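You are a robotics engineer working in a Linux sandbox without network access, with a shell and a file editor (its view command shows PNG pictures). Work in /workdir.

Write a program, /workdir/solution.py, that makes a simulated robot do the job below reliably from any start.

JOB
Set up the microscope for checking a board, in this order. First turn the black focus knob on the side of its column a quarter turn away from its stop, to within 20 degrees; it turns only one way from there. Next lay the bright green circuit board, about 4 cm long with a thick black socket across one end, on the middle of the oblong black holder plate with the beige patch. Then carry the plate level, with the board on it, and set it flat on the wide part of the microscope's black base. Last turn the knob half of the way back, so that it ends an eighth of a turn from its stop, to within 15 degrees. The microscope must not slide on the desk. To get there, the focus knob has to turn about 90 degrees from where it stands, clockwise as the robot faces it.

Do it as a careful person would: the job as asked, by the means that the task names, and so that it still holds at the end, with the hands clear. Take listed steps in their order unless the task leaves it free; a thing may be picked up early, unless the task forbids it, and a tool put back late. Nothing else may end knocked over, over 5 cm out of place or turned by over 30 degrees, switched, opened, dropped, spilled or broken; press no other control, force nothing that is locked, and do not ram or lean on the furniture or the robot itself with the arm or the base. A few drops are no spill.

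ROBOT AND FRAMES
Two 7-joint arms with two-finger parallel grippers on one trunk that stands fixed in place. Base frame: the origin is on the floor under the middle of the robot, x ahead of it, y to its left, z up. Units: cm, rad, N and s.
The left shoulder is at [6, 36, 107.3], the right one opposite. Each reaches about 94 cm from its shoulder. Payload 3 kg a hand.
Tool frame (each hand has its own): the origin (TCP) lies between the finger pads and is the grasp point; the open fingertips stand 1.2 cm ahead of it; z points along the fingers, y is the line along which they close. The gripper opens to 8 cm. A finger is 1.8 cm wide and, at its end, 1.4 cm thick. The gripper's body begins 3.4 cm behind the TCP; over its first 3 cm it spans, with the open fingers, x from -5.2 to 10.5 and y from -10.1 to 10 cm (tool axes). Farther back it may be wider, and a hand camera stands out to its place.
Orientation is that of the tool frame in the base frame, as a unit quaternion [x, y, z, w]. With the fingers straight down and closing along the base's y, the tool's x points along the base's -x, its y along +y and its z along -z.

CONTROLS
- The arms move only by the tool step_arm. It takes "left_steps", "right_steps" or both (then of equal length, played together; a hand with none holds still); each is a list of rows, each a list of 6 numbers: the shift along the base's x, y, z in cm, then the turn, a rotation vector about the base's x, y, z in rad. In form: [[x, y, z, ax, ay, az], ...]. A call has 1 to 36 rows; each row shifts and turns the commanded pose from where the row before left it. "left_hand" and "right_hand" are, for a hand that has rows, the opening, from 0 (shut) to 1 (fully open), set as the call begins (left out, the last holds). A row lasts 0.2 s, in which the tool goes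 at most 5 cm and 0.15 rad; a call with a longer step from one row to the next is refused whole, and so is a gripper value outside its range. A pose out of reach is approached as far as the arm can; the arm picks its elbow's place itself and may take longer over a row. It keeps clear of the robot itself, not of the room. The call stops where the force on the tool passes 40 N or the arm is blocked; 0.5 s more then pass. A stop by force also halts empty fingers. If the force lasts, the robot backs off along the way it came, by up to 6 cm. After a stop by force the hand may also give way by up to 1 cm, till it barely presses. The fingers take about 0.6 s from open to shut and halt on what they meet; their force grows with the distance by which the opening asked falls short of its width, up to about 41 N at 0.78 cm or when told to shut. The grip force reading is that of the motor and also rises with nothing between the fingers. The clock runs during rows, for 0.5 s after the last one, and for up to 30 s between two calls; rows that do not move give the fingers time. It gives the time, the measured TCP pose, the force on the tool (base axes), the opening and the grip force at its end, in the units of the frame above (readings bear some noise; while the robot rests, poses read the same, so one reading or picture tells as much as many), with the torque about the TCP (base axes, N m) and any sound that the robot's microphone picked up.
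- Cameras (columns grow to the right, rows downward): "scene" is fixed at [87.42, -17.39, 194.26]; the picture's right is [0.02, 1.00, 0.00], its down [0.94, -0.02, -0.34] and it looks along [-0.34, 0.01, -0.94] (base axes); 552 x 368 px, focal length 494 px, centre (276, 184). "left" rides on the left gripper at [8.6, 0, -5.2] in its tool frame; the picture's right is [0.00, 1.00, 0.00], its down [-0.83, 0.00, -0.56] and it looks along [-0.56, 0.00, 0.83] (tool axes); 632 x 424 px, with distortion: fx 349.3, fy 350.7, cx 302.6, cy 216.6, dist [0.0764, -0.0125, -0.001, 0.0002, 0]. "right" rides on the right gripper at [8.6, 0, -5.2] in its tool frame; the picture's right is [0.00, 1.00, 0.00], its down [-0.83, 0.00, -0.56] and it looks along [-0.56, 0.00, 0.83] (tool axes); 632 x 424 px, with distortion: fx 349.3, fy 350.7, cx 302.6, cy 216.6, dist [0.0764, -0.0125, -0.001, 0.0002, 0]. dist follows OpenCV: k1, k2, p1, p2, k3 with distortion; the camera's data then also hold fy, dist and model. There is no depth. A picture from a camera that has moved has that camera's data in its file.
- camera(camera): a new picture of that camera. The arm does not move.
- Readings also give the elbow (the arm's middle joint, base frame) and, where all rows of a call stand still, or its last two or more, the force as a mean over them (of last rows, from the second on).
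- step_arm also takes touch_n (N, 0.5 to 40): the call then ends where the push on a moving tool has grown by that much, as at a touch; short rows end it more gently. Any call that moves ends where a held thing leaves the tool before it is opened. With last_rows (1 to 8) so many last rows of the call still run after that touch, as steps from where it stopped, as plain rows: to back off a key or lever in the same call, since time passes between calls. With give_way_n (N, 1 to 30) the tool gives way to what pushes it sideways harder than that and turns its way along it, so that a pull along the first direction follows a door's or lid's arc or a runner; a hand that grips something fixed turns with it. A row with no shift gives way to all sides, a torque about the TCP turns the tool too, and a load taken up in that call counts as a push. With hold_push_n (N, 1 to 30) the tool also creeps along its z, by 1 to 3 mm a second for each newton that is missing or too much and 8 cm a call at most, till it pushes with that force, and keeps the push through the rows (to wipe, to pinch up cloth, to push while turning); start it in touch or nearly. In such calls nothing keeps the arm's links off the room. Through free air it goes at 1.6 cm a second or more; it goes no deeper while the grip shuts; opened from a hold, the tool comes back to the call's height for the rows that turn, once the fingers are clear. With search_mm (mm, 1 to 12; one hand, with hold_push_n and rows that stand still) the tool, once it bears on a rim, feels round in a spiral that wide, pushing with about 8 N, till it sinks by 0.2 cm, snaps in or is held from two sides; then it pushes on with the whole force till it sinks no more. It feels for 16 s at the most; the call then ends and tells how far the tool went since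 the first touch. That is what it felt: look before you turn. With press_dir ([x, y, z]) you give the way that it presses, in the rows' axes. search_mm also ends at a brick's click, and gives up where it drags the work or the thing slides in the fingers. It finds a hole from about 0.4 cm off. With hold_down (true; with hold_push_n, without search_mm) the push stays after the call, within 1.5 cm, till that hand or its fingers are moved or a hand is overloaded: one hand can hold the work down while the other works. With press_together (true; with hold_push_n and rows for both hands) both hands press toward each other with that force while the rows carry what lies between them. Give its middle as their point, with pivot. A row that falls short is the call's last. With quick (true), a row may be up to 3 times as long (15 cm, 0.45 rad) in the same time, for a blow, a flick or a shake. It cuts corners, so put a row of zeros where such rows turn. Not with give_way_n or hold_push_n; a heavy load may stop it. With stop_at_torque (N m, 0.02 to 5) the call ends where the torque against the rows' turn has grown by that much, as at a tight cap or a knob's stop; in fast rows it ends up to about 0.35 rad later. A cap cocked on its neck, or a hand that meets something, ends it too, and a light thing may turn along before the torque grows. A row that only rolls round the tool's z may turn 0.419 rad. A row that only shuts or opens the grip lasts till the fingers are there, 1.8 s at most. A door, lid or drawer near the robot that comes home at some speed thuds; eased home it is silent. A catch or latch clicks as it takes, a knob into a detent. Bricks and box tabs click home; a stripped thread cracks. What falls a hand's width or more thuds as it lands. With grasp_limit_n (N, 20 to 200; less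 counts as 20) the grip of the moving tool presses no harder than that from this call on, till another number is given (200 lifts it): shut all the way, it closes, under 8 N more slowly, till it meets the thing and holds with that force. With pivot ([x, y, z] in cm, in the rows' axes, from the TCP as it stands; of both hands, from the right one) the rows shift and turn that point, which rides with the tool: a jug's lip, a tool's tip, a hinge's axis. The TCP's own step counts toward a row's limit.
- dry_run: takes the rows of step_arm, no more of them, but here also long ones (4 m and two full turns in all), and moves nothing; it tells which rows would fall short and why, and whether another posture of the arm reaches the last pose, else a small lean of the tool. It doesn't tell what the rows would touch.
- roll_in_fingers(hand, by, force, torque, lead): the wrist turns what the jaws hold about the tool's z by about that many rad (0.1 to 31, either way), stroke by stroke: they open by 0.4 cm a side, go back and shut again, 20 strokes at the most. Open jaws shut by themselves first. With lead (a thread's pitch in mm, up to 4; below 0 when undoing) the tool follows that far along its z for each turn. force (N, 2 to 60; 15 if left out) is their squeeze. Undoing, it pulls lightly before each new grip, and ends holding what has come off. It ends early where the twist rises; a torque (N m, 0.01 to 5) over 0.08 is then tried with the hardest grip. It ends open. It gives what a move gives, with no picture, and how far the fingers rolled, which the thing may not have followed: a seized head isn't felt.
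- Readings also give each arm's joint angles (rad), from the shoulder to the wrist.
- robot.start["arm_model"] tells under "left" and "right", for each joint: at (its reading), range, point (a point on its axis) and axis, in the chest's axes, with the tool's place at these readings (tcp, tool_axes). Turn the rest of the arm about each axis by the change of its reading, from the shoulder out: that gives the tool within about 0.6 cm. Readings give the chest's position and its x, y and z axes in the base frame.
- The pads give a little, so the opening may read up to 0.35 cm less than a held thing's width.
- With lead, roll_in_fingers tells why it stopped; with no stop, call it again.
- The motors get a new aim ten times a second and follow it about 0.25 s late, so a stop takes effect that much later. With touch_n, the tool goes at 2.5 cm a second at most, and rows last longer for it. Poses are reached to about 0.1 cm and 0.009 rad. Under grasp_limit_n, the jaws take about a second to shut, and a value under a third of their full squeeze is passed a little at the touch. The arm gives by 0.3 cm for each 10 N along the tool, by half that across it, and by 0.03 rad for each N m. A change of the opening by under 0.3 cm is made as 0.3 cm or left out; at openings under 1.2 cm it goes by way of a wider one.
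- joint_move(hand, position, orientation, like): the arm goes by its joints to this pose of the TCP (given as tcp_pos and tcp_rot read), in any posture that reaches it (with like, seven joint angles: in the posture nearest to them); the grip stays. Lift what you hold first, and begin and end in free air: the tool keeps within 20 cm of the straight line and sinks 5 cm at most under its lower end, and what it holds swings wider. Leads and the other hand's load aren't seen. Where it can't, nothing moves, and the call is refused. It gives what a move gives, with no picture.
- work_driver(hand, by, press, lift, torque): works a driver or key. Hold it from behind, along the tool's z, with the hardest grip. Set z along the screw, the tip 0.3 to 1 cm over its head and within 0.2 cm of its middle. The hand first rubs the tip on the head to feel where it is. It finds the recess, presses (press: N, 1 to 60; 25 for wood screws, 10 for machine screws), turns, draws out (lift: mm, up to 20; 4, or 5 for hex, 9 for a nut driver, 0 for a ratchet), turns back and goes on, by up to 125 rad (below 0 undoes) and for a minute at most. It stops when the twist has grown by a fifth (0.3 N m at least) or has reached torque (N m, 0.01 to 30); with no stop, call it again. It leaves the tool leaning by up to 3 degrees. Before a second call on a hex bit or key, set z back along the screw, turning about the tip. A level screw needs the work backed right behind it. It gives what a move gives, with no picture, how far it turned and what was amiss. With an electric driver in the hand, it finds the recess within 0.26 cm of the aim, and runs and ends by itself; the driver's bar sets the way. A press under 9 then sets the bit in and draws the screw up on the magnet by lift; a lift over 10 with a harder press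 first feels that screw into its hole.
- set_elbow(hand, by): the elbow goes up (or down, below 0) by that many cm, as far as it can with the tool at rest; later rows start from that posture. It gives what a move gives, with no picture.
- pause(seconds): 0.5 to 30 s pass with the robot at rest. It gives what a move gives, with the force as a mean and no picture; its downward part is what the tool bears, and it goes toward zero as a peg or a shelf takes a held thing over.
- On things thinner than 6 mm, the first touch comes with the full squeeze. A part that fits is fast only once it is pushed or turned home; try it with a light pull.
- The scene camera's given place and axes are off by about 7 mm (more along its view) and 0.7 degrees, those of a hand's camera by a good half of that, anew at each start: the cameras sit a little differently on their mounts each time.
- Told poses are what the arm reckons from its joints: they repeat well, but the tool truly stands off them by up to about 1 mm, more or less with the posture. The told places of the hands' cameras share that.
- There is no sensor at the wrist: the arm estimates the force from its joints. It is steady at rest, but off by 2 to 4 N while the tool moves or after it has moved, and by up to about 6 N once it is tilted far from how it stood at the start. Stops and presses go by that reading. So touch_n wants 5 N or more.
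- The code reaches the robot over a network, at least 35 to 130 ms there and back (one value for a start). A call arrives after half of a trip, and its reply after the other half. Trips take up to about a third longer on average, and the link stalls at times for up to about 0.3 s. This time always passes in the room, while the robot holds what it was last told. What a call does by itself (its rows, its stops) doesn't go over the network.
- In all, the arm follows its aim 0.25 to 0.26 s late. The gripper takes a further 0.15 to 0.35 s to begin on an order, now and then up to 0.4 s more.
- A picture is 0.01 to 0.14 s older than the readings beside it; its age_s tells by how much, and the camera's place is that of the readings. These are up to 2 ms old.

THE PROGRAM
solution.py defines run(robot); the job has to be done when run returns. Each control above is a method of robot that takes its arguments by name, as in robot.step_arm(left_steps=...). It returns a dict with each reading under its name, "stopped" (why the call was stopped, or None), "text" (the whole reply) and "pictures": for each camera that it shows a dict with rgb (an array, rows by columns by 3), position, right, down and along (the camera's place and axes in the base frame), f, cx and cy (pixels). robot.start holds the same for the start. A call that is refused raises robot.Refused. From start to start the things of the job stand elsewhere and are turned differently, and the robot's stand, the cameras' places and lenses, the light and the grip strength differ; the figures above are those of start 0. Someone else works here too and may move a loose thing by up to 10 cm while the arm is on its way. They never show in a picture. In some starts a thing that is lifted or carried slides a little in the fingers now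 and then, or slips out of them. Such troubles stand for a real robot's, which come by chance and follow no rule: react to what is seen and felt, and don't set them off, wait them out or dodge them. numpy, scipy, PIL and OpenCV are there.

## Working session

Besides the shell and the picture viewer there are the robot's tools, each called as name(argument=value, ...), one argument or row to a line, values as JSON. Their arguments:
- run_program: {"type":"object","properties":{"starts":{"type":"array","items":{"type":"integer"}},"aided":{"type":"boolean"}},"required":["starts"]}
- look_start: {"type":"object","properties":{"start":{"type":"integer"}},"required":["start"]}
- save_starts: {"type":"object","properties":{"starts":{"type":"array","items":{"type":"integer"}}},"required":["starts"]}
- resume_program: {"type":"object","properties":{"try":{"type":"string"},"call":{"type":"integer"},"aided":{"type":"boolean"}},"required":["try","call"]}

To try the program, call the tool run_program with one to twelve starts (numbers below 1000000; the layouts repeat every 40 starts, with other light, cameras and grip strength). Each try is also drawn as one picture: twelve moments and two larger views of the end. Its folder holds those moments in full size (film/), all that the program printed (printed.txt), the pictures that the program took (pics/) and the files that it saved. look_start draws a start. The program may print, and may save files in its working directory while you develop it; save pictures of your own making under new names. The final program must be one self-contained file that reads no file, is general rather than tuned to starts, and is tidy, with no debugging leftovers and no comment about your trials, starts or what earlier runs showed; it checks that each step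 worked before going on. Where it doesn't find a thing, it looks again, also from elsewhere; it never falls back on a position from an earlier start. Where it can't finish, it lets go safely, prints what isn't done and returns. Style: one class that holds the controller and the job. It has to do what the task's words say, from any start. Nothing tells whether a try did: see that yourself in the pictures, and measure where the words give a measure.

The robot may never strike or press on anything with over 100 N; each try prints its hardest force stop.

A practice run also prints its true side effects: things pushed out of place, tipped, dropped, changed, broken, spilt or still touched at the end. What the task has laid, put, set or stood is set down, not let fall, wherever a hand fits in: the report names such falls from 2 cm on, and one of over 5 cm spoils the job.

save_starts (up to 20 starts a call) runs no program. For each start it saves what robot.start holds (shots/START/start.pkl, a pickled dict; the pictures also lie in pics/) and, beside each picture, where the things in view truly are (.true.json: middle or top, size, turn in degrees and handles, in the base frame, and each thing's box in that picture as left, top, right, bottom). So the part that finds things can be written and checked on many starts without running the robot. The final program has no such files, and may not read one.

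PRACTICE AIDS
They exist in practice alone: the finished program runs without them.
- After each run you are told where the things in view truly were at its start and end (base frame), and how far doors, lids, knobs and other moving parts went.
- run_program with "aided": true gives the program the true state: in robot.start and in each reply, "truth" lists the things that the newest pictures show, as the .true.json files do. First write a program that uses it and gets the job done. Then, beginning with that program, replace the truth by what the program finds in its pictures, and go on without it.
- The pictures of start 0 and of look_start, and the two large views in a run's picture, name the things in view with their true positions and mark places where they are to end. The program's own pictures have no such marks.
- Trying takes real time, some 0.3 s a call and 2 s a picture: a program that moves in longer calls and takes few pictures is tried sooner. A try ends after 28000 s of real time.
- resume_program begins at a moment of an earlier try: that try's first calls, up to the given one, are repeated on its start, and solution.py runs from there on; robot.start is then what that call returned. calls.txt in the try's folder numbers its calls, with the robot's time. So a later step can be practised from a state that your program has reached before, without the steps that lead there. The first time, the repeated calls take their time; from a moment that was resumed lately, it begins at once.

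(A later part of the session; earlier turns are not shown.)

```bash
cd /workdir/dev && wc -l p1_geometry.py p2_vision.py p3_job.py tail.py && cat p3_job.py
```

```text
  272 p1_geometry.py
  446 p2_vision.py
  773 p3_job.py
   55 tail.py
 1546 total


# ---------------------------------------------------------------- the controller and the job

class MicroscopeSetup:
    """Controls the robot and does the job."""

    def __init__(self, robot):
        self.robot, self.readings = robot, robot.start
        self.random = np.random.default_rng(0)
        self.arms = {hand: read_arm(robot.start, hand) for hand in HANDS}
        self.rests = {hand: self.joints(hand) for hand in HANDS}
        self.mounts = {}
        self.shunned = []           # postures that an arm could not get to
        self.working = None         # the hand that is away from its rest
        self.holding = None         # what it holds
        self.desk = self.desk_half = None
        self.desk_height = USUAL_DESK_HEIGHT
        self.walls = []
        self.map_corner = self.clutter = self.bare = None
        self.microscope, self.rise, self.knob_degrees = None, 0.0, 0.0
        self.microscope_parts = microscope_parts()
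        self.plate = loose_thing("holder plate", plate_parts(), PLATE_PATTERN, PLATE_SIZE[:2], 0.5)
        self.board = loose_thing("circuit board", board_parts(), BOARD_PATTERN, BOARD_SIZE, 0.25)

    def run(self):
        steps = [("find the things", self.survey),
                 ("turn the knob a quarter turn", lambda: self.turn_knob(90)),
                 ("put the board on the plate and the plate on the base", self.load_microscope),
                 ("turn the knob half of the way back", lambda: self.turn_knob(45)),
                 ("take the hands clear", self.rest)]
        for done, (_, step) in enumerate(steps):
            try:
                step()
            except (RuntimeError, self.robot.Refused) as trouble:
                self.let_go()
                print(f"Not done, as {trouble}: " + "; ".join(name for name, _ in steps[done:]))
                return
        print("The microscope is set up.")

    # ------------------------------------------------------------ readings and motions

    def call(self, control, **arguments):
        """Uses a control that gives readings; tells whether it ran to its end."""
        self.readings = getattr(self.robot, control)(**arguments)
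        return not self.readings["stopped"]

    def tool(self, hand):
        return pose(self.readings[hand + "_tcp_pos"],
                    Rotation.from_quat(self.readings[hand + "_tcp_rot"]).as_rotvec())

    def joints(self, hand):
        return np.array(self.readings[hand + "_joint angles"])

    def opening(self, hand):
        return self.readings[hand + "_grip_width"]

    def move(self, *goals, step=2.5, turn=0.1, **options):
        """Leads the working hand through some poses; tells whether it got to the last."""
        hand = self.working
        path = between(np.array([[self.tool(hand), *goals]]), step, turn)[0][0]
        rows = np.hstack(difference(path[:-1], path[1:])).tolist()
        for first in range(0, len(rows), 36):
            if not self.call("step_arm", **{hand + "_steps": rows[first:first + 36]}, **options):
                return False
        distance, angle = gap(self.tool(hand), goals[-1])
        return distance < 0.8 and angle < 0.07

    def set_fingers(self, opening, force=200):
        self.call("step_arm", grasp_limit_n=force, **{
            self.working + "_steps": [STILL] * 5, self.working + "_hand": opening / FULL_OPENING})

    def touch_down(self, depth):
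        """Lowers the hand gently until it touches, by some depth at most; how far it went."""
        start = self.tool(self.working)
        self.move(shifted(start, -depth * Z), step=0.1, touch_n=6)
        return start[2, 3] - self.tool(self.working)[2, 3]

    def assume(self, posture):
        """Moves the working arm by its joints to a posture nearby; tells whether it got there."""
        hand = self.working
        tool = forward(self.arms[hand], posture[None])[0][0]
        try:
            return self.call("joint_move", hand=hand, position=tool[:3, 3].tolist(),
                             orientation=Rotation.from_matrix(tool[:3, :3]).as_quat().tolist(),
                             like=posture.tolist()) and np.abs(self.joints(hand) - posture).max() < 0.3
        except self.robot.Refused:
            return False

    def travel(self, hand, goal):
        """Takes an arm to a posture, with the other arm at rest; tells whether it got there."""
        if self.working not in (None, hand):
            self.rest()
        self.working = hand
        for attempt in range(3):
            route = self.route(hand, goal, direct=attempt == 0)
            if route and all(self.assume(posture) for posture in route):
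                return True
        return False

    def approach(self, ways):
        """Takes an arm to the beginning of the best of some ways, and gives that way or None."""
        for _ in range(4):
            way = self.plan(ways)
            if way is None or self.travel(way.hand, way.posture):
                return way
            self.shunned.append(way.posture)
        return None

    def rest(self):
        if self.working and not self.travel(self.working, self.rests[self.working]):
            raise RuntimeError(f"the {self.working} arm finds no clear route to its rest")
        self.working = None

    def let_go(self):
        """Sets down whatever is held, opens the hand and draws it back."""
        if self.holding:
            if self.holding != "knob":
                self.touch_down(self.tool(self.working)[2, 3] - self.desk_height)
            self.set_fingers(FULL_OPENING)
            self.holding = None
            self.move(backed(self.tool(self.working)), touch_n=10)

    # ------------------------------------------------------------ keeping clear

    def to_things(self, points):
        """Distance of points from the wall and from all that stands tall on the desk."""
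        distance = np.full(points.shape[:-1], 99.0)
        for wall in self.walls:
            distance = np.minimum(distance, points @ wall[:3] + wall[3])
        if self.clutter is None:
            return np.minimum(distance, to_box(carry(inverse(self.desk), points), 0,
                                               [*self.desk_half, TALLEST]))
        local = carry(inverse(self.microscope), points)
        near = np.hypot(local[..., 0] - 7, local[..., 1]) < 28
        distance[near] = np.minimum(distance[near], to_microscope(local[near], self.rise))
        return np.minimum(distance, ndimage.map_coordinates(
            self.clutter, np.moveaxis(points - self.map_corner, -1, 0), order=1, cval=99))

    def to_obstacles(self, hand, points):
        """Distance of points of an arm from all but the desk top, the resting arm included."""
        distances = [self.to_things(points)]
        if self.microscope is not None:
            local = carry(inverse(self.microscope), points)
            distances += [np.maximum(outside_base(local), local[..., 2] - BASE_TOP),
                          to_box(local, KNOB + self.rise * Z, [2.1, 0.6, 2.1])]
        other = HANDS[hand == "left"]
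        tool, joints, _ = forward(self.arms[other], self.rests[other][None])
        shoulder, elbow, wrist = joints[0, [1, 3, 4]]
        chain = [shoulder - 33 * Z, shoulder, elbow, wrist, backed(tool[0], 5)[:3, 3]]
        return np.min(distances + [to_rod(points, start, end, 11.5)
                                   for start, end in zip(chain, chain[1:])], 0)

    def to_own_foot(self, hand, points):
        shoulder = self.arms[hand].points[1]
        return to_rod(points, shoulder - 33 * Z, shoulder + 7 * Z, 10.5)

    def hand_clearance(self, hand, tools):
        """How far a hand at some poses stays from obstacles, and from the desk top."""
        middles, radii = carry(tools, HAND_SPHERES[:, :3]), HAND_SPHERES[:, 3]
        distance = np.minimum(self.to_obstacles(hand, middles), self.to_own_foot(hand, middles))
        return (distance - radii).min(-1), (middles[..., 2] - radii).min(-1) - self.desk_height

    def link_clearance(self, hand, points, axes):
        middles = link_spheres(self.arms[hand], points, axes)
        distance = np.minimum(self.to_obstacles(hand, middles), middles[..., 2] - self.desk_height)
        distance[:, :5] = np.minimum(distance[:, :5], self.to_own_foot(hand, middles[:, :5]))
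        return (distance - LINK_RADII).min(-1)

    def clearance(self, hand, postures):
        """How far the whole arm stays from everything in each of some postures."""
        tools, points, axes = forward(self.arms[hand], postures)
        fingers = finger_spheres(self.opening(hand))
        tips = carry(tools, fingers[:, :3])
        to_tips = np.minimum(self.to_obstacles(hand, tips), tips[..., 2] - self.desk_height)
        return np.min([*self.hand_clearance(hand, tools), self.link_clearance(hand, points, axes),
                       (to_tips - fingers[:, 3]).min(-1)], 0)

    def route(self, hand, goal, direct=True):
        """Postures, close together, by which an arm gets to a goal well clear of everything."""
        arm, start = self.arms[hand], self.joints(hand)
        ends = self.clearance(hand, np.array([start, goal])).min()
        searches = [(1, 0, 5)] * direct + [(80, 0.4, 4), (80, 0.6, 3), (160, 0.9, 2)]
        for count, spread, margin in searches:
            shares = self.random.uniform([0, 0.5], [0.5, 1], (count, 2))[..., None]
            detours = self.random.normal(0, spread, (count, 2, 7)) * self.random.random((count, 1, 1))
            vias = np.clip(start + shares * (goal - start) + detours, arm.low + 0.1, arm.high - 0.1)
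            corners = np.concatenate([np.tile(start, (count, 1, 1)), vias,
                                      np.tile(goal, (count, 1, 1))], 1)
            postures = np.linspace(corners[:, :-1], corners[:, 1:], 20, axis=2)
            clear = self.clearance(hand, postures.reshape(-1, 7)).reshape(count, -1)
            costs = (np.linalg.norm(np.diff(corners, axis=1), axis=2).sum(1)
                     + 30 * shortfall(clear, 7).mean(1))
            costs[clear.min(1) < min(margin, ends - 0.3)] = np.inf
            if np.isfinite(costs.min()):
                best = corners[costs.argmin()] if spread else [start, goal]
                return [posture for here, there in zip(best, best[1:]) for posture in
                        np.linspace(here, there, int(np.abs(there - here).max() / 0.6) + 2)[1:]]
        return []

    def is_bare(self, points):
        """Whether the desk under some points was seen to be empty."""
        cells = np.moveaxis((points - self.map_corner)[..., :2], -1, 0)
        return ndimage.map_coordinates(self.bare, cells, order=0)

    # ------------------------------------------------------------ choosing a way

    def plan(self, ways):
        """The best of some ways (key poses and a cost each) with its hand and first posture."""
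        if not ways:
            return None
        paths, marks = between(np.array([way.keys for way in ways]), 4, 0.25)
        common = np.array([way.cost for way in ways]) + self.load_costs(ways, paths, marks)
        best = SimpleNamespace(cost=np.inf)
        for hand in HANDS:
            wrists = paths[..., :3, 3] - 20.7 * paths[..., :3, 2]
            stretch = np.linalg.norm(wrists - self.arms[hand].points[1], axis=-1).max(1)
            usable = np.flatnonzero((stretch < REACH) & np.isfinite(common))
            costs = np.full(len(ways), np.inf)
            for first in range(0, len(usable), 60):
                some = usable[first:first + 60]
                costs[some] = (common[some] + self.hand_costs(hand, paths[some])
                               + 3 * shortfall(REACH - stretch[some], 8)
                               + 0.5 * (self.working not in (None, hand)))
            order = np.argsort(costs)[:np.isfinite(costs).sum()]
            for first in range(0, len(order), 30):
                some = order[first:first + 30]
                if costs[some[0]] + 0.5 > best.cost:
                    break
                totals, postures = self.arm_costs(hand, paths[some])
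                totals += costs[some, None]
                k, seed = np.unravel_index(totals.argmin(), totals.shape)
                if totals[k, seed] < best.cost:
                    best = SimpleNamespace(**{**vars(ways[some[k]]), "cost": totals[k, seed],
                                              "hand": hand, "posture": postures[k, seed]})
        return best if np.isfinite(best.cost) else None

    def load_costs(self, ways, paths, marks):
        """Costs for a carried thing that comes near other things or leaves the desk top."""
        if not hasattr(ways[0], "load"):
            return 0
        points = carry(paths[:, marks[2]:marks[-2] + 1], np.array([way.load for way in ways])[:, None])
        clear = self.to_things(points).min((1, 2))
        inside = self.desk_half - np.abs(carry(inverse(self.desk), points.mean(2))[..., :2])
        costs = 3 * shortfall(clear, 3) + 3 * shortfall(np.maximum(inside.min((1, 2)), -2), 5)
        return np.where(clear < 0.6, np.inf, costs)

    def hand_costs(self, hand, paths):
        """Costs for paths on which the hand comes near things."""
        body, desk = (clear.min(1) for clear in self.hand_clearance(hand, paths))
        fingers = finger_spheres(FULL_OPENING)
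        tips = (self.to_things(carry(paths, fingers[:, :3])) - fingers[:, 3]).min((1, 2))
        return np.where((body < 0.4) | (desk < 1) | (tips < 0.2), np.inf,
                        6 * shortfall(body, 2.5) + shortfall(body, 6) + 2 * shortfall(desk, 3))

    def arm_costs(self, hand, paths, seeds=16):
        """Follows paths from several first postures each; gives the costs and those postures."""
        arm, now = self.arms[hand], self.joints(hand)
        paths = np.repeat(paths, seeds, 0)
        x, y = (paths[:, 0, :2, 3] - arm.points[1, :2]).T
        guesses = self.random.uniform([-0.6, -0.3, -0.8, 1.2, -2.2, 0.3, arm.low[6]],
                                      [0.6, 1.0, 0.8, 2.3, 2.2, 2.2, arm.high[6]], (len(paths), 7))
        guesses[:, 0] -= arm.side * np.arctan2(y, x)
        guesses[::seeds] = now
        first = solve(arm, paths[:, 0], guesses, 40)[0]
        low = np.maximum(arm.low, [-9, -9, -9, 0.5, -9, -9, -9])
        high = np.minimum(arm.high, [9, 9, 9, 9, 9, 2.8, 9])
        costs = 0.12 * np.linalg.norm(first - now, axis=1) + 0.3 * first[:, 2] ** 2
        for posture in self.shunned:
            costs[np.abs(first - posture).max(1) < 0.4] = np.inf
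        margin, clear = np.full((2, len(paths)), np.inf)
        postures, alive = first.copy(), np.arange(len(paths))
        for k in range(paths.shape[1]):
            reached, miss = solve(arm, paths[alive, k], postures[alive], 5)
            swing = np.abs(reached - postures[alive]).max(1)
            postures[alive] = reached
            costs[alive] += 0.1 * swing + 2 * np.maximum(swing - 0.28, 0)
< truncated lines 284-491 >
...hing.name} was not found")

    # ------------------------------------------------------------ the knob

    def at_knob(self, grip, degrees):
        """The tool's pose for a grip on the knob after turning it by some more degrees."""
        rise = self.rise + degrees * RISE_PER_DEGREE
        return self.microscope @ pose(KNOB + rise * Z, -np.radians(degrees) * Y) @ grip

    def knob_ways(self, missing):
        """Ways to make the first of one, two or three equal strokes."""
        ways = []
        counts = [1] + [count for count in (2, 3) if abs(missing) / count > 20]
        for lean, roll in product(range(-75, 76, 15), range(0, 360, 15)):
            grip = backed(pose(turn=np.radians(roll) * Y) @ facing([0, 0, 0], Y, Z)
                          @ pose(turn=np.radians(lean) * Y), 0.3)
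            start = self.at_knob(grip, 0)
            ways += [SimpleNamespace(
                keys=[backed(start, standoff), start, self.at_knob(grip, missing / count)], grip=grip,
                degrees=missing / count, standoff=standoff,
                cost=(lean / 40) ** 2 + (HOVER - standoff) / 4 + 1.2 * (count - 1))
                for count, standoff in product(counts, (HOVER, 5))]
        return ways

    def turn_knob(self, goal):
        """Turns the knob to some degrees from its stop, in as few strokes as the arms allow."""
        for _ in range(9):
            missing = goal - self.knob_degrees
            if abs(missing) < 6:
                return
            way = self.approach(self.knob_ways(missing))
            if way is None:
                raise RuntimeError("no grip reaches the knob")
            self.set_fingers(FULL_OPENING)
            if self.check_microscope():
                self.stroke(way)
        raise RuntimeError("the knob does not follow the hand")

    def check_microscope(self):
        """Measures the microscope anew; False if it had to be sought from elsewhere."""
        frame, _, share = fit_shape(self.microscope_parts, self.microscope, self.rise,
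                                    [0.4, 0.4, 0.3, 0.01, 0.01, 0.02, 0.05], [self.look()],
                                    np.geomspace(1, 0.1, 9))
        if share > 0.4:
            self.microscope = frame
            return True
        self.shunned.append(self.joints(self.working))
        views = sum(self.scan(60, 0), [])
        if not (views and self.find_microscope(views)):
            raise RuntimeError("the microscope was lost from sight")
        return False

    def stroke(self, way):
        """Grips and turns the knob once, and sees from the rise of the head how far it went."""
        lookout = self.tool(way.hand)
        start, end = self.at_knob(way.grip, 0), self.at_knob(way.grip, way.degrees)
        turned = 0
        if self.move(backed(start, way.standoff), start, step=1, touch_n=9):
            self.holding = "knob"
            self.set_fingers(0)
            if abs(self.opening(way.hand) - KNOB_WIDTH) < 0.3:
                self.move(end, turn=0.055, give_way_n=7)
                turned = np.degrees(difference(start, self.tool(way.hand))[1] @ -self.microscope[:3, 1])
            self.set_fingers(FULL_OPENING)
            self.holding = None
            self.move(shifted(start, turned * RISE_PER_DEGREE * Z))
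        self.move(lookout)
        view = self.look()
        fits = [fit_shape(self.microscope_parts, self.microscope,
                          self.rise + part * turned * RISE_PER_DEGREE,
                          [0.01, 0.01, 0.01, 0.001, 0.001, 0.001, 1], [view], np.geomspace(0.4, 0.1, 5))
                for part in (1, 0.5, 0)]
        _, rise, share = max(fits, key=lambda fit: fit[2])
        seen = (rise - self.rise) / RISE_PER_DEGREE
        if share > 0.4 and abs(seen - turned) > 5:
            turned = seen
        if abs(turned) < 0.3 * abs(way.degrees):
            self.shunned.append(way.posture)
        self.knob_degrees += turned
        self.rise = self.knob_degrees * RISE_PER_DEGREE

    # ------------------------------------------------------------ the board and the plate

    def board_offset(self):
        """How far the board lies from the middle of the plate's top."""
        return np.linalg.norm((inverse(self.plate.pose) @ self.board.pose)[:3, 3] - PLATE_MIDDLE)

    def plate_is_in_place(self):
        frame = inverse(self.microscope) @ self.plate.pose
        corners = carry(frame, PLATE_CORNERS)
        return (outside_base(corners).max() < 0.3 and np.hypot(frame[0, 3] - PLATE_SPOT, frame[1, 3]) < 3
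                and np.abs(corners[:, 2] - BASE_TOP).max() < 0.7)

    def load_microscope(self):
        """Works on until the board is seen on the plate's middle and the plate on the base."""
        for _ in range(16):
            self.find(self.plate)
            self.find(self.board)
            if self.plate_is_in_place() and self.board_offset() < 1.3:
                return
            if self.board_offset() < 0.8:
                tried = self.carry_plate(self.base_routes())
            else:
                tried = not self.on_base(self.plate.pose[:3, 3]) and self.lay_board()
            if not tried and not self.make_room():
                raise RuntimeError("no grip takes the board to the plate and the plate to the base")
        raise RuntimeError("the board and the plate do not stay as they are put")

    def usable(self, thing, grips):
        """Those grips whose open fingers come down on nothing higher than the thing's support."""
        tips = [carry(thing.pose @ grip.tool, np.vstack(finger_corners(grip.opening))) for grip in grips]
        return [grip for grip, points in zip(grips, tips)
                if (self.support(thing, points) < np.maximum(points[:, 2], thing.pose[2, 3] + 0.5)).all()]

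    def carrying(self, thing, grip, route, cost):
        """A way to take a thing with a grip and to carry it through some of its poses."""
        keys = [place @ grip.tool for place in [thing.pose, *route]]
        rim = lattice([-1, -0.5, 0, 0.5, 1], [-1, 0, 1], [0]) * [*thing.half, 0]
        misses = sum(np.linalg.norm(miss - keys[0]) < 1 for miss in thing.misses)
        return SimpleNamespace(keys=[backed(keys[0]), *keys, backed(keys[-1])], grip=grip, route=route,
                               load=carry(inverse(grip.tool), rim), cost=cost + grip.cost + 2 * misses)

    def take(self, thing, way):
        """Goes down to a thing, looking on the way, and grips it unless something has been moved."""
        self.set_fingers(way.grip.opening)
        planned, laden = thing.pose, thing is self.plate and self.board_offset() < 0.8
        for distance in (HOVER, 3.5):
            self.move(backed(thing.pose @ way.grip.tool, distance))
            view = self.look()
            seen = self.locate(thing, [view], thing.pose[:3, 3], 12)
            if seen and laden and distance == HOVER:
                seen = self.locate(self.board, [view], self.board.pose[:3, 3], 12)
            shift, turn = gap(planned, thing.pose)
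            if not seen or shift > 1.5 or turn > 0.2 or (laden and self.board_offset() > 1.1):
                self.move(way.keys[0])
                return False
        grasp, thing.sure = thing.pose @ way.grip.tool, False
        if self.move(shifted(grasp, Z), step=1, touch_n=8):
            above = 1 + way.grip.lift - self.touch_down(1.5 + way.grip.lift)
            if above < 0.45:
                self.move(shifted(grasp, max(above, -0.3) * Z))
                self.set_fingers(0, way.grip.force)
                if self.holds(way.grip):
                    self.holding = thing
                    return True
                self.set_fingers(way.grip.opening)
        thing.misses.append(grasp)
        self.move(backed(self.tool(way.hand)))
        return False

    def holds(self, grip):
        return abs(self.opening(self.working) - grip.width) < 0.3

    def put_down(self, thing, grip, place):
        """Sets the held thing down at a pose under it, lets go and sees where everything lies."""
        if self.holds(grip):
            self.move(shifted(place @ grip.tool, 0.8 * Z), step=0.5, touch_n=7)
        if self.holds(grip):
            self.touch_down(1.6)
        place = self.tool(self.working) @ inverse(grip.tool)
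        self.expect(thing, level(place, self.support(thing, place[:3, 3])[0]))
        self.set_fingers(grip.opening)
        self.holding = None
        self.move(backed(self.tool(self.working)), step=1)
        self.set_fingers(FULL_OPENING)
        view = self.look()
        for each in (self.plate, self.board):
            self.locate(each, [view], each.pose[:3, 3], 8)

    def expect(self, thing, frame):
        """Takes a thing to be at a pose, together with what lies on it."""
        if thing is self.plate and self.board_offset() < 4:
            self.board.pose = frame @ inverse(thing.pose) @ self.board.pose
        thing.pose = frame

    def take_back(self, thing, way, passed):
        """Returns a held thing by the poses that it has passed, to where it was taken."""
        if self.holds(way.grip):
            self.move(*way.keys[passed + 1:1:-1], step=1.5, turn=0.06)
        self.put_down(thing, way.grip, way.keys[1] @ inverse(way.grip.tool))

    def board_ways(self):
        board, plate = self.board, self.plate
        grips = [top_grip(SOCKET, quarter * np.pi / 2, lean, SOCKET_SIZE[1 - quarter % 2], play=0.9,
                          lift=0.2, force=20, cost=3 * (quarter % 2) + 5 * abs(lean))
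                 for quarter in range(4) for lean in (0, -0.3, 0.3)]
        ways = []
        for grip, quarter, height in product(self.usable(board, grips), range(4), (3, 12)):
            place = plate.pose @ pose(PLATE_MIDDLE, quarter * np.pi / 2 * Z)
            top = self.desk_height + height
            route = [level(board.pose, top), level(place, top), place]
            ways.append(self.carrying(board, grip, route, height / 3))
        return ways

    def lay_board(self):
        """Tries once to lay the board on the plate; False if the arms have no way to do so."""
        board, plate = self.board, self.plate
        way = self.approach(self.board_ways())
        if way is None or not self.take(board, way):
            return way is not None
        offset = inverse(plate.pose) @ way.route[-1]
        if self.move(*way.keys[2:4], step=1.5):
            self.expect(board, way.route[1])
            if self.locate(plate, [self.look()], plate.pose[:3, 3], 10):
                place = plate.pose @ offset
                above = level(place, way.route[1][2, 3])
                if gap(place, way.route[-1])[0] < 2 and self.move(above @ way.grip.tool):
                    self.put_down(board, way.grip, place)
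                    return True
        self.take_back(board, way, 1)
        return True

    def base_routes(self):
        """Places for the plate on the base, each with a pose to come from and a cost."""
        routes = []
        for side, shift, yaw in product((-1, 1), (0.8, 1.5, 2.1), (0, -0.25, 0.25)):
            spot = pose([PLATE_SPOT - 1.5 * abs(yaw), side * shift, BASE_TOP], (side * np.pi / 2 + yaw) * Z)
            if outside_base(carry(spot, PLATE_CORNERS)).max() < -0.4:
                for front, aside in ((0, 20), (8, 15), (13, 0), (-1, 7), (-6, 14)):
                    entry = shifted(spot, [front, side * aside, 0])
                    routes.append((self.microscope @ spot, self.microscope @ entry,
                                   0.5 * shift ** 2 + 6 * abs(yaw)))
        return routes

    def plate_ways(self, routes):
        plate = self.plate
        height = carry(self.microscope, np.array([PLATE_SPOT, 0, BASE_TOP + 1.3]))[0, 2]
        lifted = level(plate.pose, height)
        grips = [top_grip(5.8 * np.cos(end) * X, end, lean, PLATE_SIZE[1], play=1, lift=0.1,
                          force=200, cost=0) for end in (0, np.pi) for lean in (0.3, 0.44)]
        ways = []
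        for grip, (place, entry, cost) in product(self.usable(plate, grips), routes):
            flip = pose(turn=np.pi * (grip.tool[0, 3] < 0) * Z)
            place, entry = place @ flip, level(entry @ flip, height)
            turn = wrapped(heading(entry) - heading(lifted))
            for angle, detour in product({turn, turn - np.sign(turn) * 2 * np.pi}, (0, -8, 8)):
                if abs(angle) < 5:
                    middle = pose((lifted[:3, 3] + entry[:3, 3]) / 2 + detour * self.desk[:3, 1],
                                  (heading(lifted) + angle / 2) * Z)
                    route = [lifted, middle, entry, level(place, height), place]
                    length = gap(np.array(route[:-1]), np.array(route[1:]))[0].sum()
                    ways.append(self.carrying(plate, grip, route, cost + length / 30 + abs(angle) / 4))
        return ways

    def carry_plate(self, routes):
        """Tries once to carry the plate by one of some routes; False if the arms can do none."""
        plate = self.plate
        way = self.approach(self.plate_ways(routes))
        if way is None or not self.take(plate, way):
            return way is not None
        passed = 0
        for leg, key in enumerate(way.keys[2:6], 1):
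            if not self.move(key, step=1.5 if leg > 1 else 0.5, turn=0.06,
                             **({"touch_n": 9} if leg == 4 else {})):
                self.take_back(plate, way, max(passed, 1))
                return True
            passed = leg
            if leg in (1, 3):
                self.look()
        self.put_down(plate, way.grip, way.route[-1])
        return True

    def make_room(self):
        """Sets the plate on a bare part of the desk from where the arms can go on; False if none."""
        plate, board = self.plate, self.board
        poses, laden = (plate.pose, board.pose), self.board_offset() < 4
        outline = lattice(np.arange(-9, 9.1, 1.5), np.arange(-6, 6.1, 1.5), [0])
        spots = carry(self.desk, lattice(np.arange(-60, 61, 5), np.arange(-20, 21, 4), [0]))
        places = np.array([pose([*spot[:2], self.desk_height], yaw * Z)
                           for spot, yaw in product(spots, np.arange(8) * np.pi / 4)])
        points = carry(places, outline)
        free = self.is_bare(points).all(1)
        if not laden:
            free &= np.linalg.norm(points - board.pose[:3, 3], axis=-1).min(1) > 5
        places = places[free]
        lengths = gap(places, plate.pose)[0] + gap(places, self.microscope)[0]
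        for place in places[np.argsort(lengths * self.random.uniform(1, 1.5, len(places)))[:60]]:
            self.expect(plate, place)
            onward = ((self.board_offset() < 0.8 or self.plan(self.board_ways()))
                      and self.plan(self.plate_ways(self.base_routes())))
            plate.pose, board.pose = poses
            ends = [place, place @ pose(turn=np.pi * Z)]
            if onward and self.carry_plate([(end, end, 0) for end in ends]):
                return True
        return False


def run(robot):
    MicroscopeSetup(robot).run()
```

```bash
cd /workdir/dev && cat p1_geometry.py && cat tail.py build.sh ed.py odd.sh short.sh
```

```text
"""Sets up the stereo microscope: knob a quarter turn, board on plate, plate on base, knob half back.

Things are found by colour patterns, measured by fitting the outlines of their shapes to the hand
cameras' pictures, and reached on paths that are checked against a model of the arms and the desk.
Lengths are in cm, angles in rad unless a name says degrees; a pose is a 4 x 4 matrix.
"""
from itertools import product
from types import SimpleNamespace

import cv2
import numpy as np
from scipy import ndimage
from scipy.spatial import ConvexHull
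from scipy.spatial.transform import Rotation

HANDS = ("left", "right")
X, Y, Z = np.eye(3)
STILL = [0.0] * 6

USUAL_DESK_HEIGHT = 76.0        # a first guess; pictures and touch correct it
TIP = 1.2                       # from the TCP to the fingertips
PAD = 0.85                      # half of a finger's width
FULL_OPENING = 8.0
HOVER = 10.0                    # how far back along its fingers a hand looks before it grips
REACH = 80.5                    # from a shoulder to the point 20.7 behind the TCP
TALLEST = 36.0                  # what the desk is taken to carry until it has been surveyed

# The microscope's frame: on the desk under the column, x toward the eyepieces, the knob toward -y.
BASE_TOP = 1.6
KNOB = np.array([0.0, -4.33, 20.0])
KNOB_WIDTH = 4.1
RISE_PER_DEGREE = 1 / 60        # the knob and the head climb the column as the knob turns
PLATE_SPOT = 10.0               # x of the plate's middle on the wide part of the base

# The plate's frame: under its middle, x toward the beige patch.
PLATE_SIZE = np.array([14.5, 7.15, 0.76])
PLATE_CORNERS = np.array(list(product([-1, 1], [-1, 1], [0]))) * PLATE_SIZE / 2
PLATE_MIDDLE = np.array([0.0, 0.2, PLATE_SIZE[2]])      # of the free top, beside the raised edge

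# The board's frame: under its middle, x toward the socket.
BOARD_SIZE = np.array([4.2, 3.8])
SOCKET = np.array([1.72, 0.08, 0.0])
SOCKET_SIZE = np.array([0.85, 3.12, 0.7])


# ---------------------------------------------------------------- geometry

def unit(v):
    return v / np.linalg.norm(v, axis=-1, keepdims=True)


def pose(position=(0, 0, 0), turn=(0, 0, 0)):
    """The pose with this position and rotation vector."""
    result = np.eye(4)
    result[:3, :3] = Rotation.from_rotvec(turn).as_matrix()
    result[:3, 3] = position
    return result


def facing(position, z, y):
    """The pose at a position with these z and y axes."""
    result = pose(position)
    result[:3, :3] = np.stack([np.cross(y, z), y, z], 1)
    return result


def shifted(frame, shift):
    return pose(shift) @ frame


def backed(tool, distance=HOVER):
    return shifted(tool, -distance * tool[:3, 2])


def level(frame, height):
    """The upright pose at a height that has a frame's place and heading."""
    return pose([*frame[:2, 3], height], heading(frame) * Z)


def inverse(frame):
    return np.linalg.inv(frame)


def carry(frame, points):
    """Points given in a frame (or in each of many), in the axes that the frame is given in."""
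    return points @ np.swapaxes(frame[..., :3, :3], -1, -2) + frame[..., None, :3, 3]


def heading(frame):
    return np.arctan2(frame[1, 0], frame[0, 0])


def wrapped(angle):
    return (angle + np.pi) % (2 * np.pi) - np.pi


def difference(start, end):
    """Shift and rotation vector, in base axes, that lead from start to end (or many of them)."""
    turn = end[..., :3, :3] @ np.swapaxes(start[..., :3, :3], -1, -2)
    vector = Rotation.from_matrix(turn.reshape(-1, 3, 3)).as_rotvec().reshape(turn.shape[:-1])
    return end[..., :3, 3] - start[..., :3, 3], vector


def gap(start, end):
    """Distance and angle between two poses."""
    return tuple(np.linalg.norm(part, axis=-1) for part in difference(start, end))


def between(keys, step, turn):
    """Fills in paths (n, k, 4, 4) with evenly spaced poses; also gives the keys' new indices."""
    poses, indices = [keys[:, 0]], [0]
    for k in range(keys.shape[1] - 1):
        start = keys[:, k]
        shift, vector = difference(start, keys[:, k + 1])
        count = int(max(np.linalg.norm(shift, axis=1).max() / step,
                        np.linalg.norm(vector, axis=1).max() / turn)) + 1
        for share in np.arange(1, count + 1) / count:
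            filled = start.copy()
            filled[:, :3, :3] = Rotation.from_rotvec(vector * share).as_matrix() @ start[:, :3, :3]
            filled[:, :3, 3] += shift * share
            poses.append(filled)
        indices.append(len(poses) - 1)
    return np.stack(poses, 1), indices


def shortfall(value, wanted):
    """A cost that grows from 0 to 1 as a value sinks from what is wanted to nothing."""
    return np.maximum(1 - value / wanted, 0) ** 2


def lattice(*axes):
    """All points whose coordinates are taken from these lists."""
    return np.array(list(product(*axes)), float)


def to_box(points, middle, half):
    beyond = np.abs(points - middle) - half
    return np.linalg.norm(np.maximum(beyond, 0), axis=-1) + np.minimum(beyond.max(-1), 0)


def to_drum(points, x, y, radius, bottom, top):
    side = np.hypot(points[..., 0] - x, points[..., 1] - y) - radius
    end = np.maximum(bottom - points[..., 2], points[..., 2] - top)
    return np.hypot(np.maximum(side, 0), np.maximum(end, 0)) + np.minimum(np.maximum(side, end), 0)


def to_rod(points, start, end, radius):
    start, span = np.array(start), np.subtract(end, start)
    share = np.clip((points - start) @ span / (span @ span), 0, 1)
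    return np.linalg.norm(points - start - share[..., None] * span, axis=-1) - radius


def outside_base(points):
    """How far points of the microscope's frame lie outside its base, seen from above."""
    x, y = points[..., 0], np.abs(points[..., 1])
    return np.max([x - 15.9, -2.9 - x, y - 14.2, 0.843 * y - 0.538 * x - 5.05], 0)


def to_microscope(points, rise):
    """Distance of points of the microscope's frame from all of it above the base but the knob."""
    head = points - rise * Z
    return np.min([to_drum(points, 0, 0, 1.5, 0, 33.6),
                   to_drum(points, 0, 0, 2.3, 0, 3.2),
                   to_box(head, (0, 0, 20), (2.55, 2.55, 3)),
                   to_box(head, (4, 0.3, 19.3), (3, 1.5, 1.2)),
                   to_drum(head, 9.3, 0.73, 4.2, 12.2, 14.2),
                   to_drum(head, 9.3, 0.73, 3.8, 13, 27.1),
                   to_rod(head, (10.5, 3.3, 26.3), (15.7, 3.9, 31.9), 1.8),
                   to_rod(head, (10.5, -1.85, 26.3), (15.7, -2.45, 31.9), 1.8)], 0)


# ---------------------------------------------------------------- the arms

BALL = unit(lattice(*[[-1, 0, 1]] * 3)[np.arange(27) != 13])


def beads(start, end, count, radius):
    return np.c_[np.linspace(start, end, count), np.full(count, radius)]


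# Spheres (x, y, z, radius) that cover the hand, its camera and the wrist, in the tool's frame.
HAND_SPHERES = np.vstack(
    [beads((x, -8.9, -4.7), (x, 8.9, -4.7), 9, 1.3) for x in (-1, 1)]
    + [beads((0, -8, -7), (0, 8, -7), 7, 2.4), beads((0, -7.5, -11.5), (0, 7.5, -11.5), 4, 2.8),
       beads((-4.1, -1.1, -5.5), (-4.1, 1.1, -5.5), 2, 1.3),
       beads((-4.1, -1.1, -7.5), (-4.1, 1.1, -7.5), 2, 1.3),
       beads((9.3, -1, -6.3), (9.3, 1, -6.3), 2, 1.8), beads((3.5, 0, -9), (7, 0, -7.3), 3, 1.0),
       beads((0, 0, -13), (0, 0, -15.5), 2, 4.9), beads((0, 0, -19), (0, 0, -25), 3, 5.4)])


def finger_spheres(opening):
    finger = np.array([[0, 0.7, 0.3, 0.9], [0, 1.4, -1.2, 1.0], [0, 1.9, -2.8, 1.1]])
    finger[:, 1] += opening / 2
    return np.vstack([finger, finger * [1, -1, 1, 1]])


def finger_corners(opening):
    finger = np.vstack([lattice([-1, 1], [-0.1, 1.5], [1.35]), lattice([-1.25, 1.25], [-0.1, 2.9], [-3])])
    finger[:, 1] += opening / 2
    return [finger, finger * [1, -1, 1]]


def top_grip(spot, yaw, lean, width, play, lift, force, cost):
    """A grip from above on a thing lying flat, the hand leaning toward its camera.

    The fingers open by play on each side, and their tips stay lift above what they touched.
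    """
    height = lift + TIP * np.cos(lean) + PAD * abs(np.sin(lean))
    tool = pose(spot, yaw * Z) @ facing(height * Z, [-np.sin(lean), 0, -np.cos(lean)], -Y)
    return SimpleNamespace(tool=tool, width=width, opening=min(width + 2 * play, FULL_OPENING),
                           lift=lift, force=force, cost=cost)


def read_arm(start, hand):
    """The arm's joints in the base frame, from the robot's own model."""
    model = start["arm_model"][hand]
    chest = pose(start["chest position"])
    chest[:3, :3] = np.transpose(start["chest axes"])
    axes = unit(np.array(model["axis"]) @ chest[:3, :3].T)
    tool = pose(model["tcp"], Rotation.from_matrix(np.transpose(model["tool_axes"])).as_rotvec())
    low, high = np.transpose(model["range"])
    return SimpleNamespace(zero=np.array(model["at"]), low=low, high=high, axes=axes,
                           points=carry(chest, np.array(model["point"])), tool=chest @ tool,
                           skews=[np.cross(np.eye(3), axis) for axis in axes],
                           side=1 if hand == "left" else -1)


def forward(arm, joints):
    """Tool poses, and the joints' points and axes, for postures (n, 7)."""
    frame = np.tile(np.eye(4), (len(joints), 1, 1))
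    points, axes = [], []
    for j, skew in enumerate(arm.skews):
        turn = frame[:, :3, :3]
        points.append(turn @ arm.points[j] + frame[:, :3, 3])
        axes.append(turn @ arm.axes[j])
        angle = (joints[:, j] - arm.zero[j])[:, None, None]
        turn = turn @ (np.eye(3) + np.sin(angle) * skew + (1 - np.cos(angle)) * (skew @ skew))
        frame[:, :3, :3] = turn
        frame[:, :3, 3] = points[-1] - turn @ arm.points[j]
    return frame @ arm.tool, np.stack(points, 1), np.stack(axes, 1)


def solve(arm, goals, joints, rounds):
    """Moves postures toward tool poses by least joint motion, as the robot does; also the miss."""
    lever = 30.0
    for done in range(rounds + 1):
        tool, points, axes = forward(arm, joints)
        shift = goals[:, :3, 3] - tool[:, :3, 3]
        if done == rounds:
            twist = np.linalg.norm(goals[:, :3, :3] - tool[:, :3, :3], axis=(1, 2))
            return joints, np.linalg.norm(shift, axis=1) + 10 * twist
        error = np.c_[shift / lever, np.cross(tool[:, :3, :3], goals[:, :3, :3], axis=1).sum(2) / 2]
        jacobian = np.concatenate([np.cross(axes, tool[:, None, :3, 3] - points) / lever, axes], 2)
        damping = (1e-4 + 0.05 * (error ** 2).sum(1))[:, None, None] * np.eye(6)
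        step = jacobian @ np.linalg.solve(jacobian.transpose(0, 2, 1) @ jacobian + damping,
                                          error[..., None])
        joints = np.clip(joints + np.clip(step[..., 0], -0.4, 0.4), arm.low, arm.high)


LINK_RADII = np.array([5.2, 5.8, 3.6, 3.8, 5.2, 6, 6, 6.2, 6.2, 6.5])


def link_spheres(arm, points, axes):
    """Middles (n, 10, 3) of the spheres that cover forearm, elbow and upper arm."""
    wrist, elbow = points[:, 4], points[:, 3]
    along = axes[:, 4] * np.sign((axes[:, 4] * (wrist - elbow)).sum(1))[:, None]
    bulge = -arm.side * axes[:, 5]
    forearm = [wrist - back * along + out * bulge
               for back, out in ((0, 0), (0, 7), (8, 9), (13, 8), (18, 4), (22, 0), (29, 0))]
    return np.stack(forearm + [elbow + 5.5 * axes[:, 3], elbow - 5.5 * axes[:, 3],
                               0.7 * points[:, 2] + 0.3 * points[:, 1]], 1)



# ==== debugging tail (not part of the final program)
import pickle, time, traceback, functools
np.set_printoptions(precision=2, suppress=True, linewidth=200)
LOG = []
def _say(*a): LOG.append(" ".join(str(x) for x in a))
def _p(P): return "None" if P is None else f"({P[0,3]:.2f},{P[1,3]:.2f},{P[2,3]:.2f}|{np.degrees(heading(P)):.1f} t{np.degrees(np.arccos(min(1,abs(P[2,2])))):.1f})"
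class _Recorder:
    def __init__(s, robot):
        s.robot, s.start, s.Refused, s.calls = robot, robot.start, robot.Refused, []
    def __getattr__(s, name):
        def f(**k):
            try: r = getattr(s.robot, name)(**k)
            except s.Refused as e:
                s.calls.append((name, k, e.args)); _say("REFUSED", name, e); raise
            s.calls.append((name, k, r))
            if r.get("stopped"): _say(f"  [{len(s.calls)}] stopped", name, {a: b for a, b in k.items() if "steps" not in a}, r["stopped"][:110])
            if name == "camera" and r.get("truth"):
                T = r["truth"]; T = T["things"] if isinstance(T, dict) else T
                _say(f"  [{len(s.calls)}] pic", k["camera"], "truth:", [(t["name"][:7], t.get("centre"), t.get("yaw", t.get("now")), t.get("tilt")) for t in T if t["name"] in ("green test board", "black board holder", "focus knob")])
            elif name == "camera": _say(f"  [{len(s.calls)}] pic", k["camera"])
            return r
        return f
def _wrap(name, show):
    old = getattr(MicroscopeSetup, name)
    @functools.wraps(old)
    def new(self, *a, **k):
        t = time.process_time(); r = old(self, *a, **k); _say(f"{name} [{len(self.robot.calls)}] t={self.readings['time']:.0f} cpu={time.process_time()-t:.1f}", show(self, r, *a)); return r
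    setattr(MicroscopeSetup, name, new)
def _way(w):
    if w is None: return "NONE"
    s = f"{w.hand} cost {w.cost:.2f} q {w.posture} first {w.keys[0][:3,3]} z {w.keys[0][:3,2]} x {w.keys[0][:3,0]}"
    if hasattr(w, "route"): s += f" width {w.grip.width} route " + " ".join(_p(p) for p in w.route)
    if hasattr(w, "degrees"): s += f" deg {w.degrees:.0f} standoff {w.standoff} lean {np.degrees(np.arcsin(w.grip[1,0])):.0f}"
    return s
_wrap("plan", lambda s, r, w, *a: f"n={len(w)} " + _way(r))
_wrap("route", lambda s, r, h, g, *a: f"{h} {len(r)} segments")
_wrap("locate", lambda s, r, t, *a: f"{t.name} {r} {_p(t.pose)}")
_wrap("find_microscope", lambda s, r, v: f"{r} {_p(s.microscope)}")
_wrap("stroke", lambda s, r, w: f"knob {s.knob_degrees:.1f} scope {_p(s.microscope)}")
_wrap("take", lambda s, r, t, w: f"{t.name} {r} width {s.opening(w.hand)}")
_wrap("touch_down", lambda s, r, d: f"{r:.2f} of {d:.2f} tcp {s.tool(s.working)[:3,3]}")
_wrap("survey", lambda s, r: f"desk {_p(s.desk)} {s.desk_half} walls {s.walls} rests {[q[0] for q in s.rests.values()]} mounts {[(inverse(m.told) @ m.true)[:3,3] for m in s.mounts.values()]}")
_fit = fit_shape
def fit_shape(parts, start, rise, *a):
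    r = _fit(parts, start, rise, *a); _say(f"    fit n={len(parts)} {_p(start)} -> {_p(r[0])} rise {rise:.2f}->{r[1]:.3f} share {r[2]:.2f}", f"like {likeness(a[1], PLATE_PATTERN if len(parts) == 4 else BOARD_PATTERN, r[0]):.2f}" if len(parts) < 5 else ""); return r
def run(robot):
    rec = _Recorder(robot); job = MicroscopeSetup(rec)
    try: job.run()
    except Exception:
        _say(traceback.format_exc()); print(traceback.format_exc()[-600:])
    finally:
        open("log.txt", "w").write("\n".join(LOG) + "\n")
        pickle.dump(dict(start=robot.start, calls=rec.calls), open("calls.pkl", "wb"))
#!/bin/bash
# builds lib.py (for offline tests) and solution.py (with the debug tail unless "final" is given)
cd /workdir/dev
cat p1_geometry.py p2_vision.py p3_job.py > lib.py
if [ "$1" = final ]; then cp lib.py ../solution.py; else cat lib.py tail.py > ../solution.py; fi
P1,P2,P3='/workdir/dev/p1_geometry.py','/workdir/dev/p2_vision.py','/workdir/dev/p3_job.py'
def sub(path, old, new):
    s=open(path).read(); assert s.count(old)==1,(path,old,s.count(old)); open(path,'w').write(s.replace(old,new))
def method(path,name,new):
    """replace a whole method (4 spaces) or function"""
    import re
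    s=open(path).read(); m=re.search(r'^( *)def '+name+r'\(.*?(?=^\n*\1(?:def |# ---|class )|^\n*(?:def |class |# ---|[A-Z_]+ =)|\Z)',s,re.S|re.M); assert m,name
    open(path,'w').write(s[:m.start()]+new.lstrip('\n')+s[m.end():])
#!/bin/bash
# only the lines that show trouble
for r in "$@"; do for f in /workdir/runs/$(printf %03d ${r%_*})_start${r#*_}; do echo "== $(basename $f)"
grep "False\|REFUSED\|NONE\|stopped\|Error\|^make_room\|^in hand" $f/log.txt | grep -v "touch_n': 6" | sed 's/the force on the tool changed.*/touch/; s/np.float64//g; s/ cpu=[0-9.]*//' | cut -c1-170 | head -${N:-12}; done; done
#!/bin/bash
# compact log of a try
f=/workdir/runs/$(printf %03d ${1%_*})_start${1#*_}; echo "== $f"
grep -v "^route\|^    fit\|n=84\|n=528\|^  \[[0-9]*\] pic.*" $f/log.txt | sed 's/the force on the tool changed.*/touch/; s/np.float64//g; s/ first \[.*\] x \[[^]]*\]//' | cut -c1-${2:-210}
```

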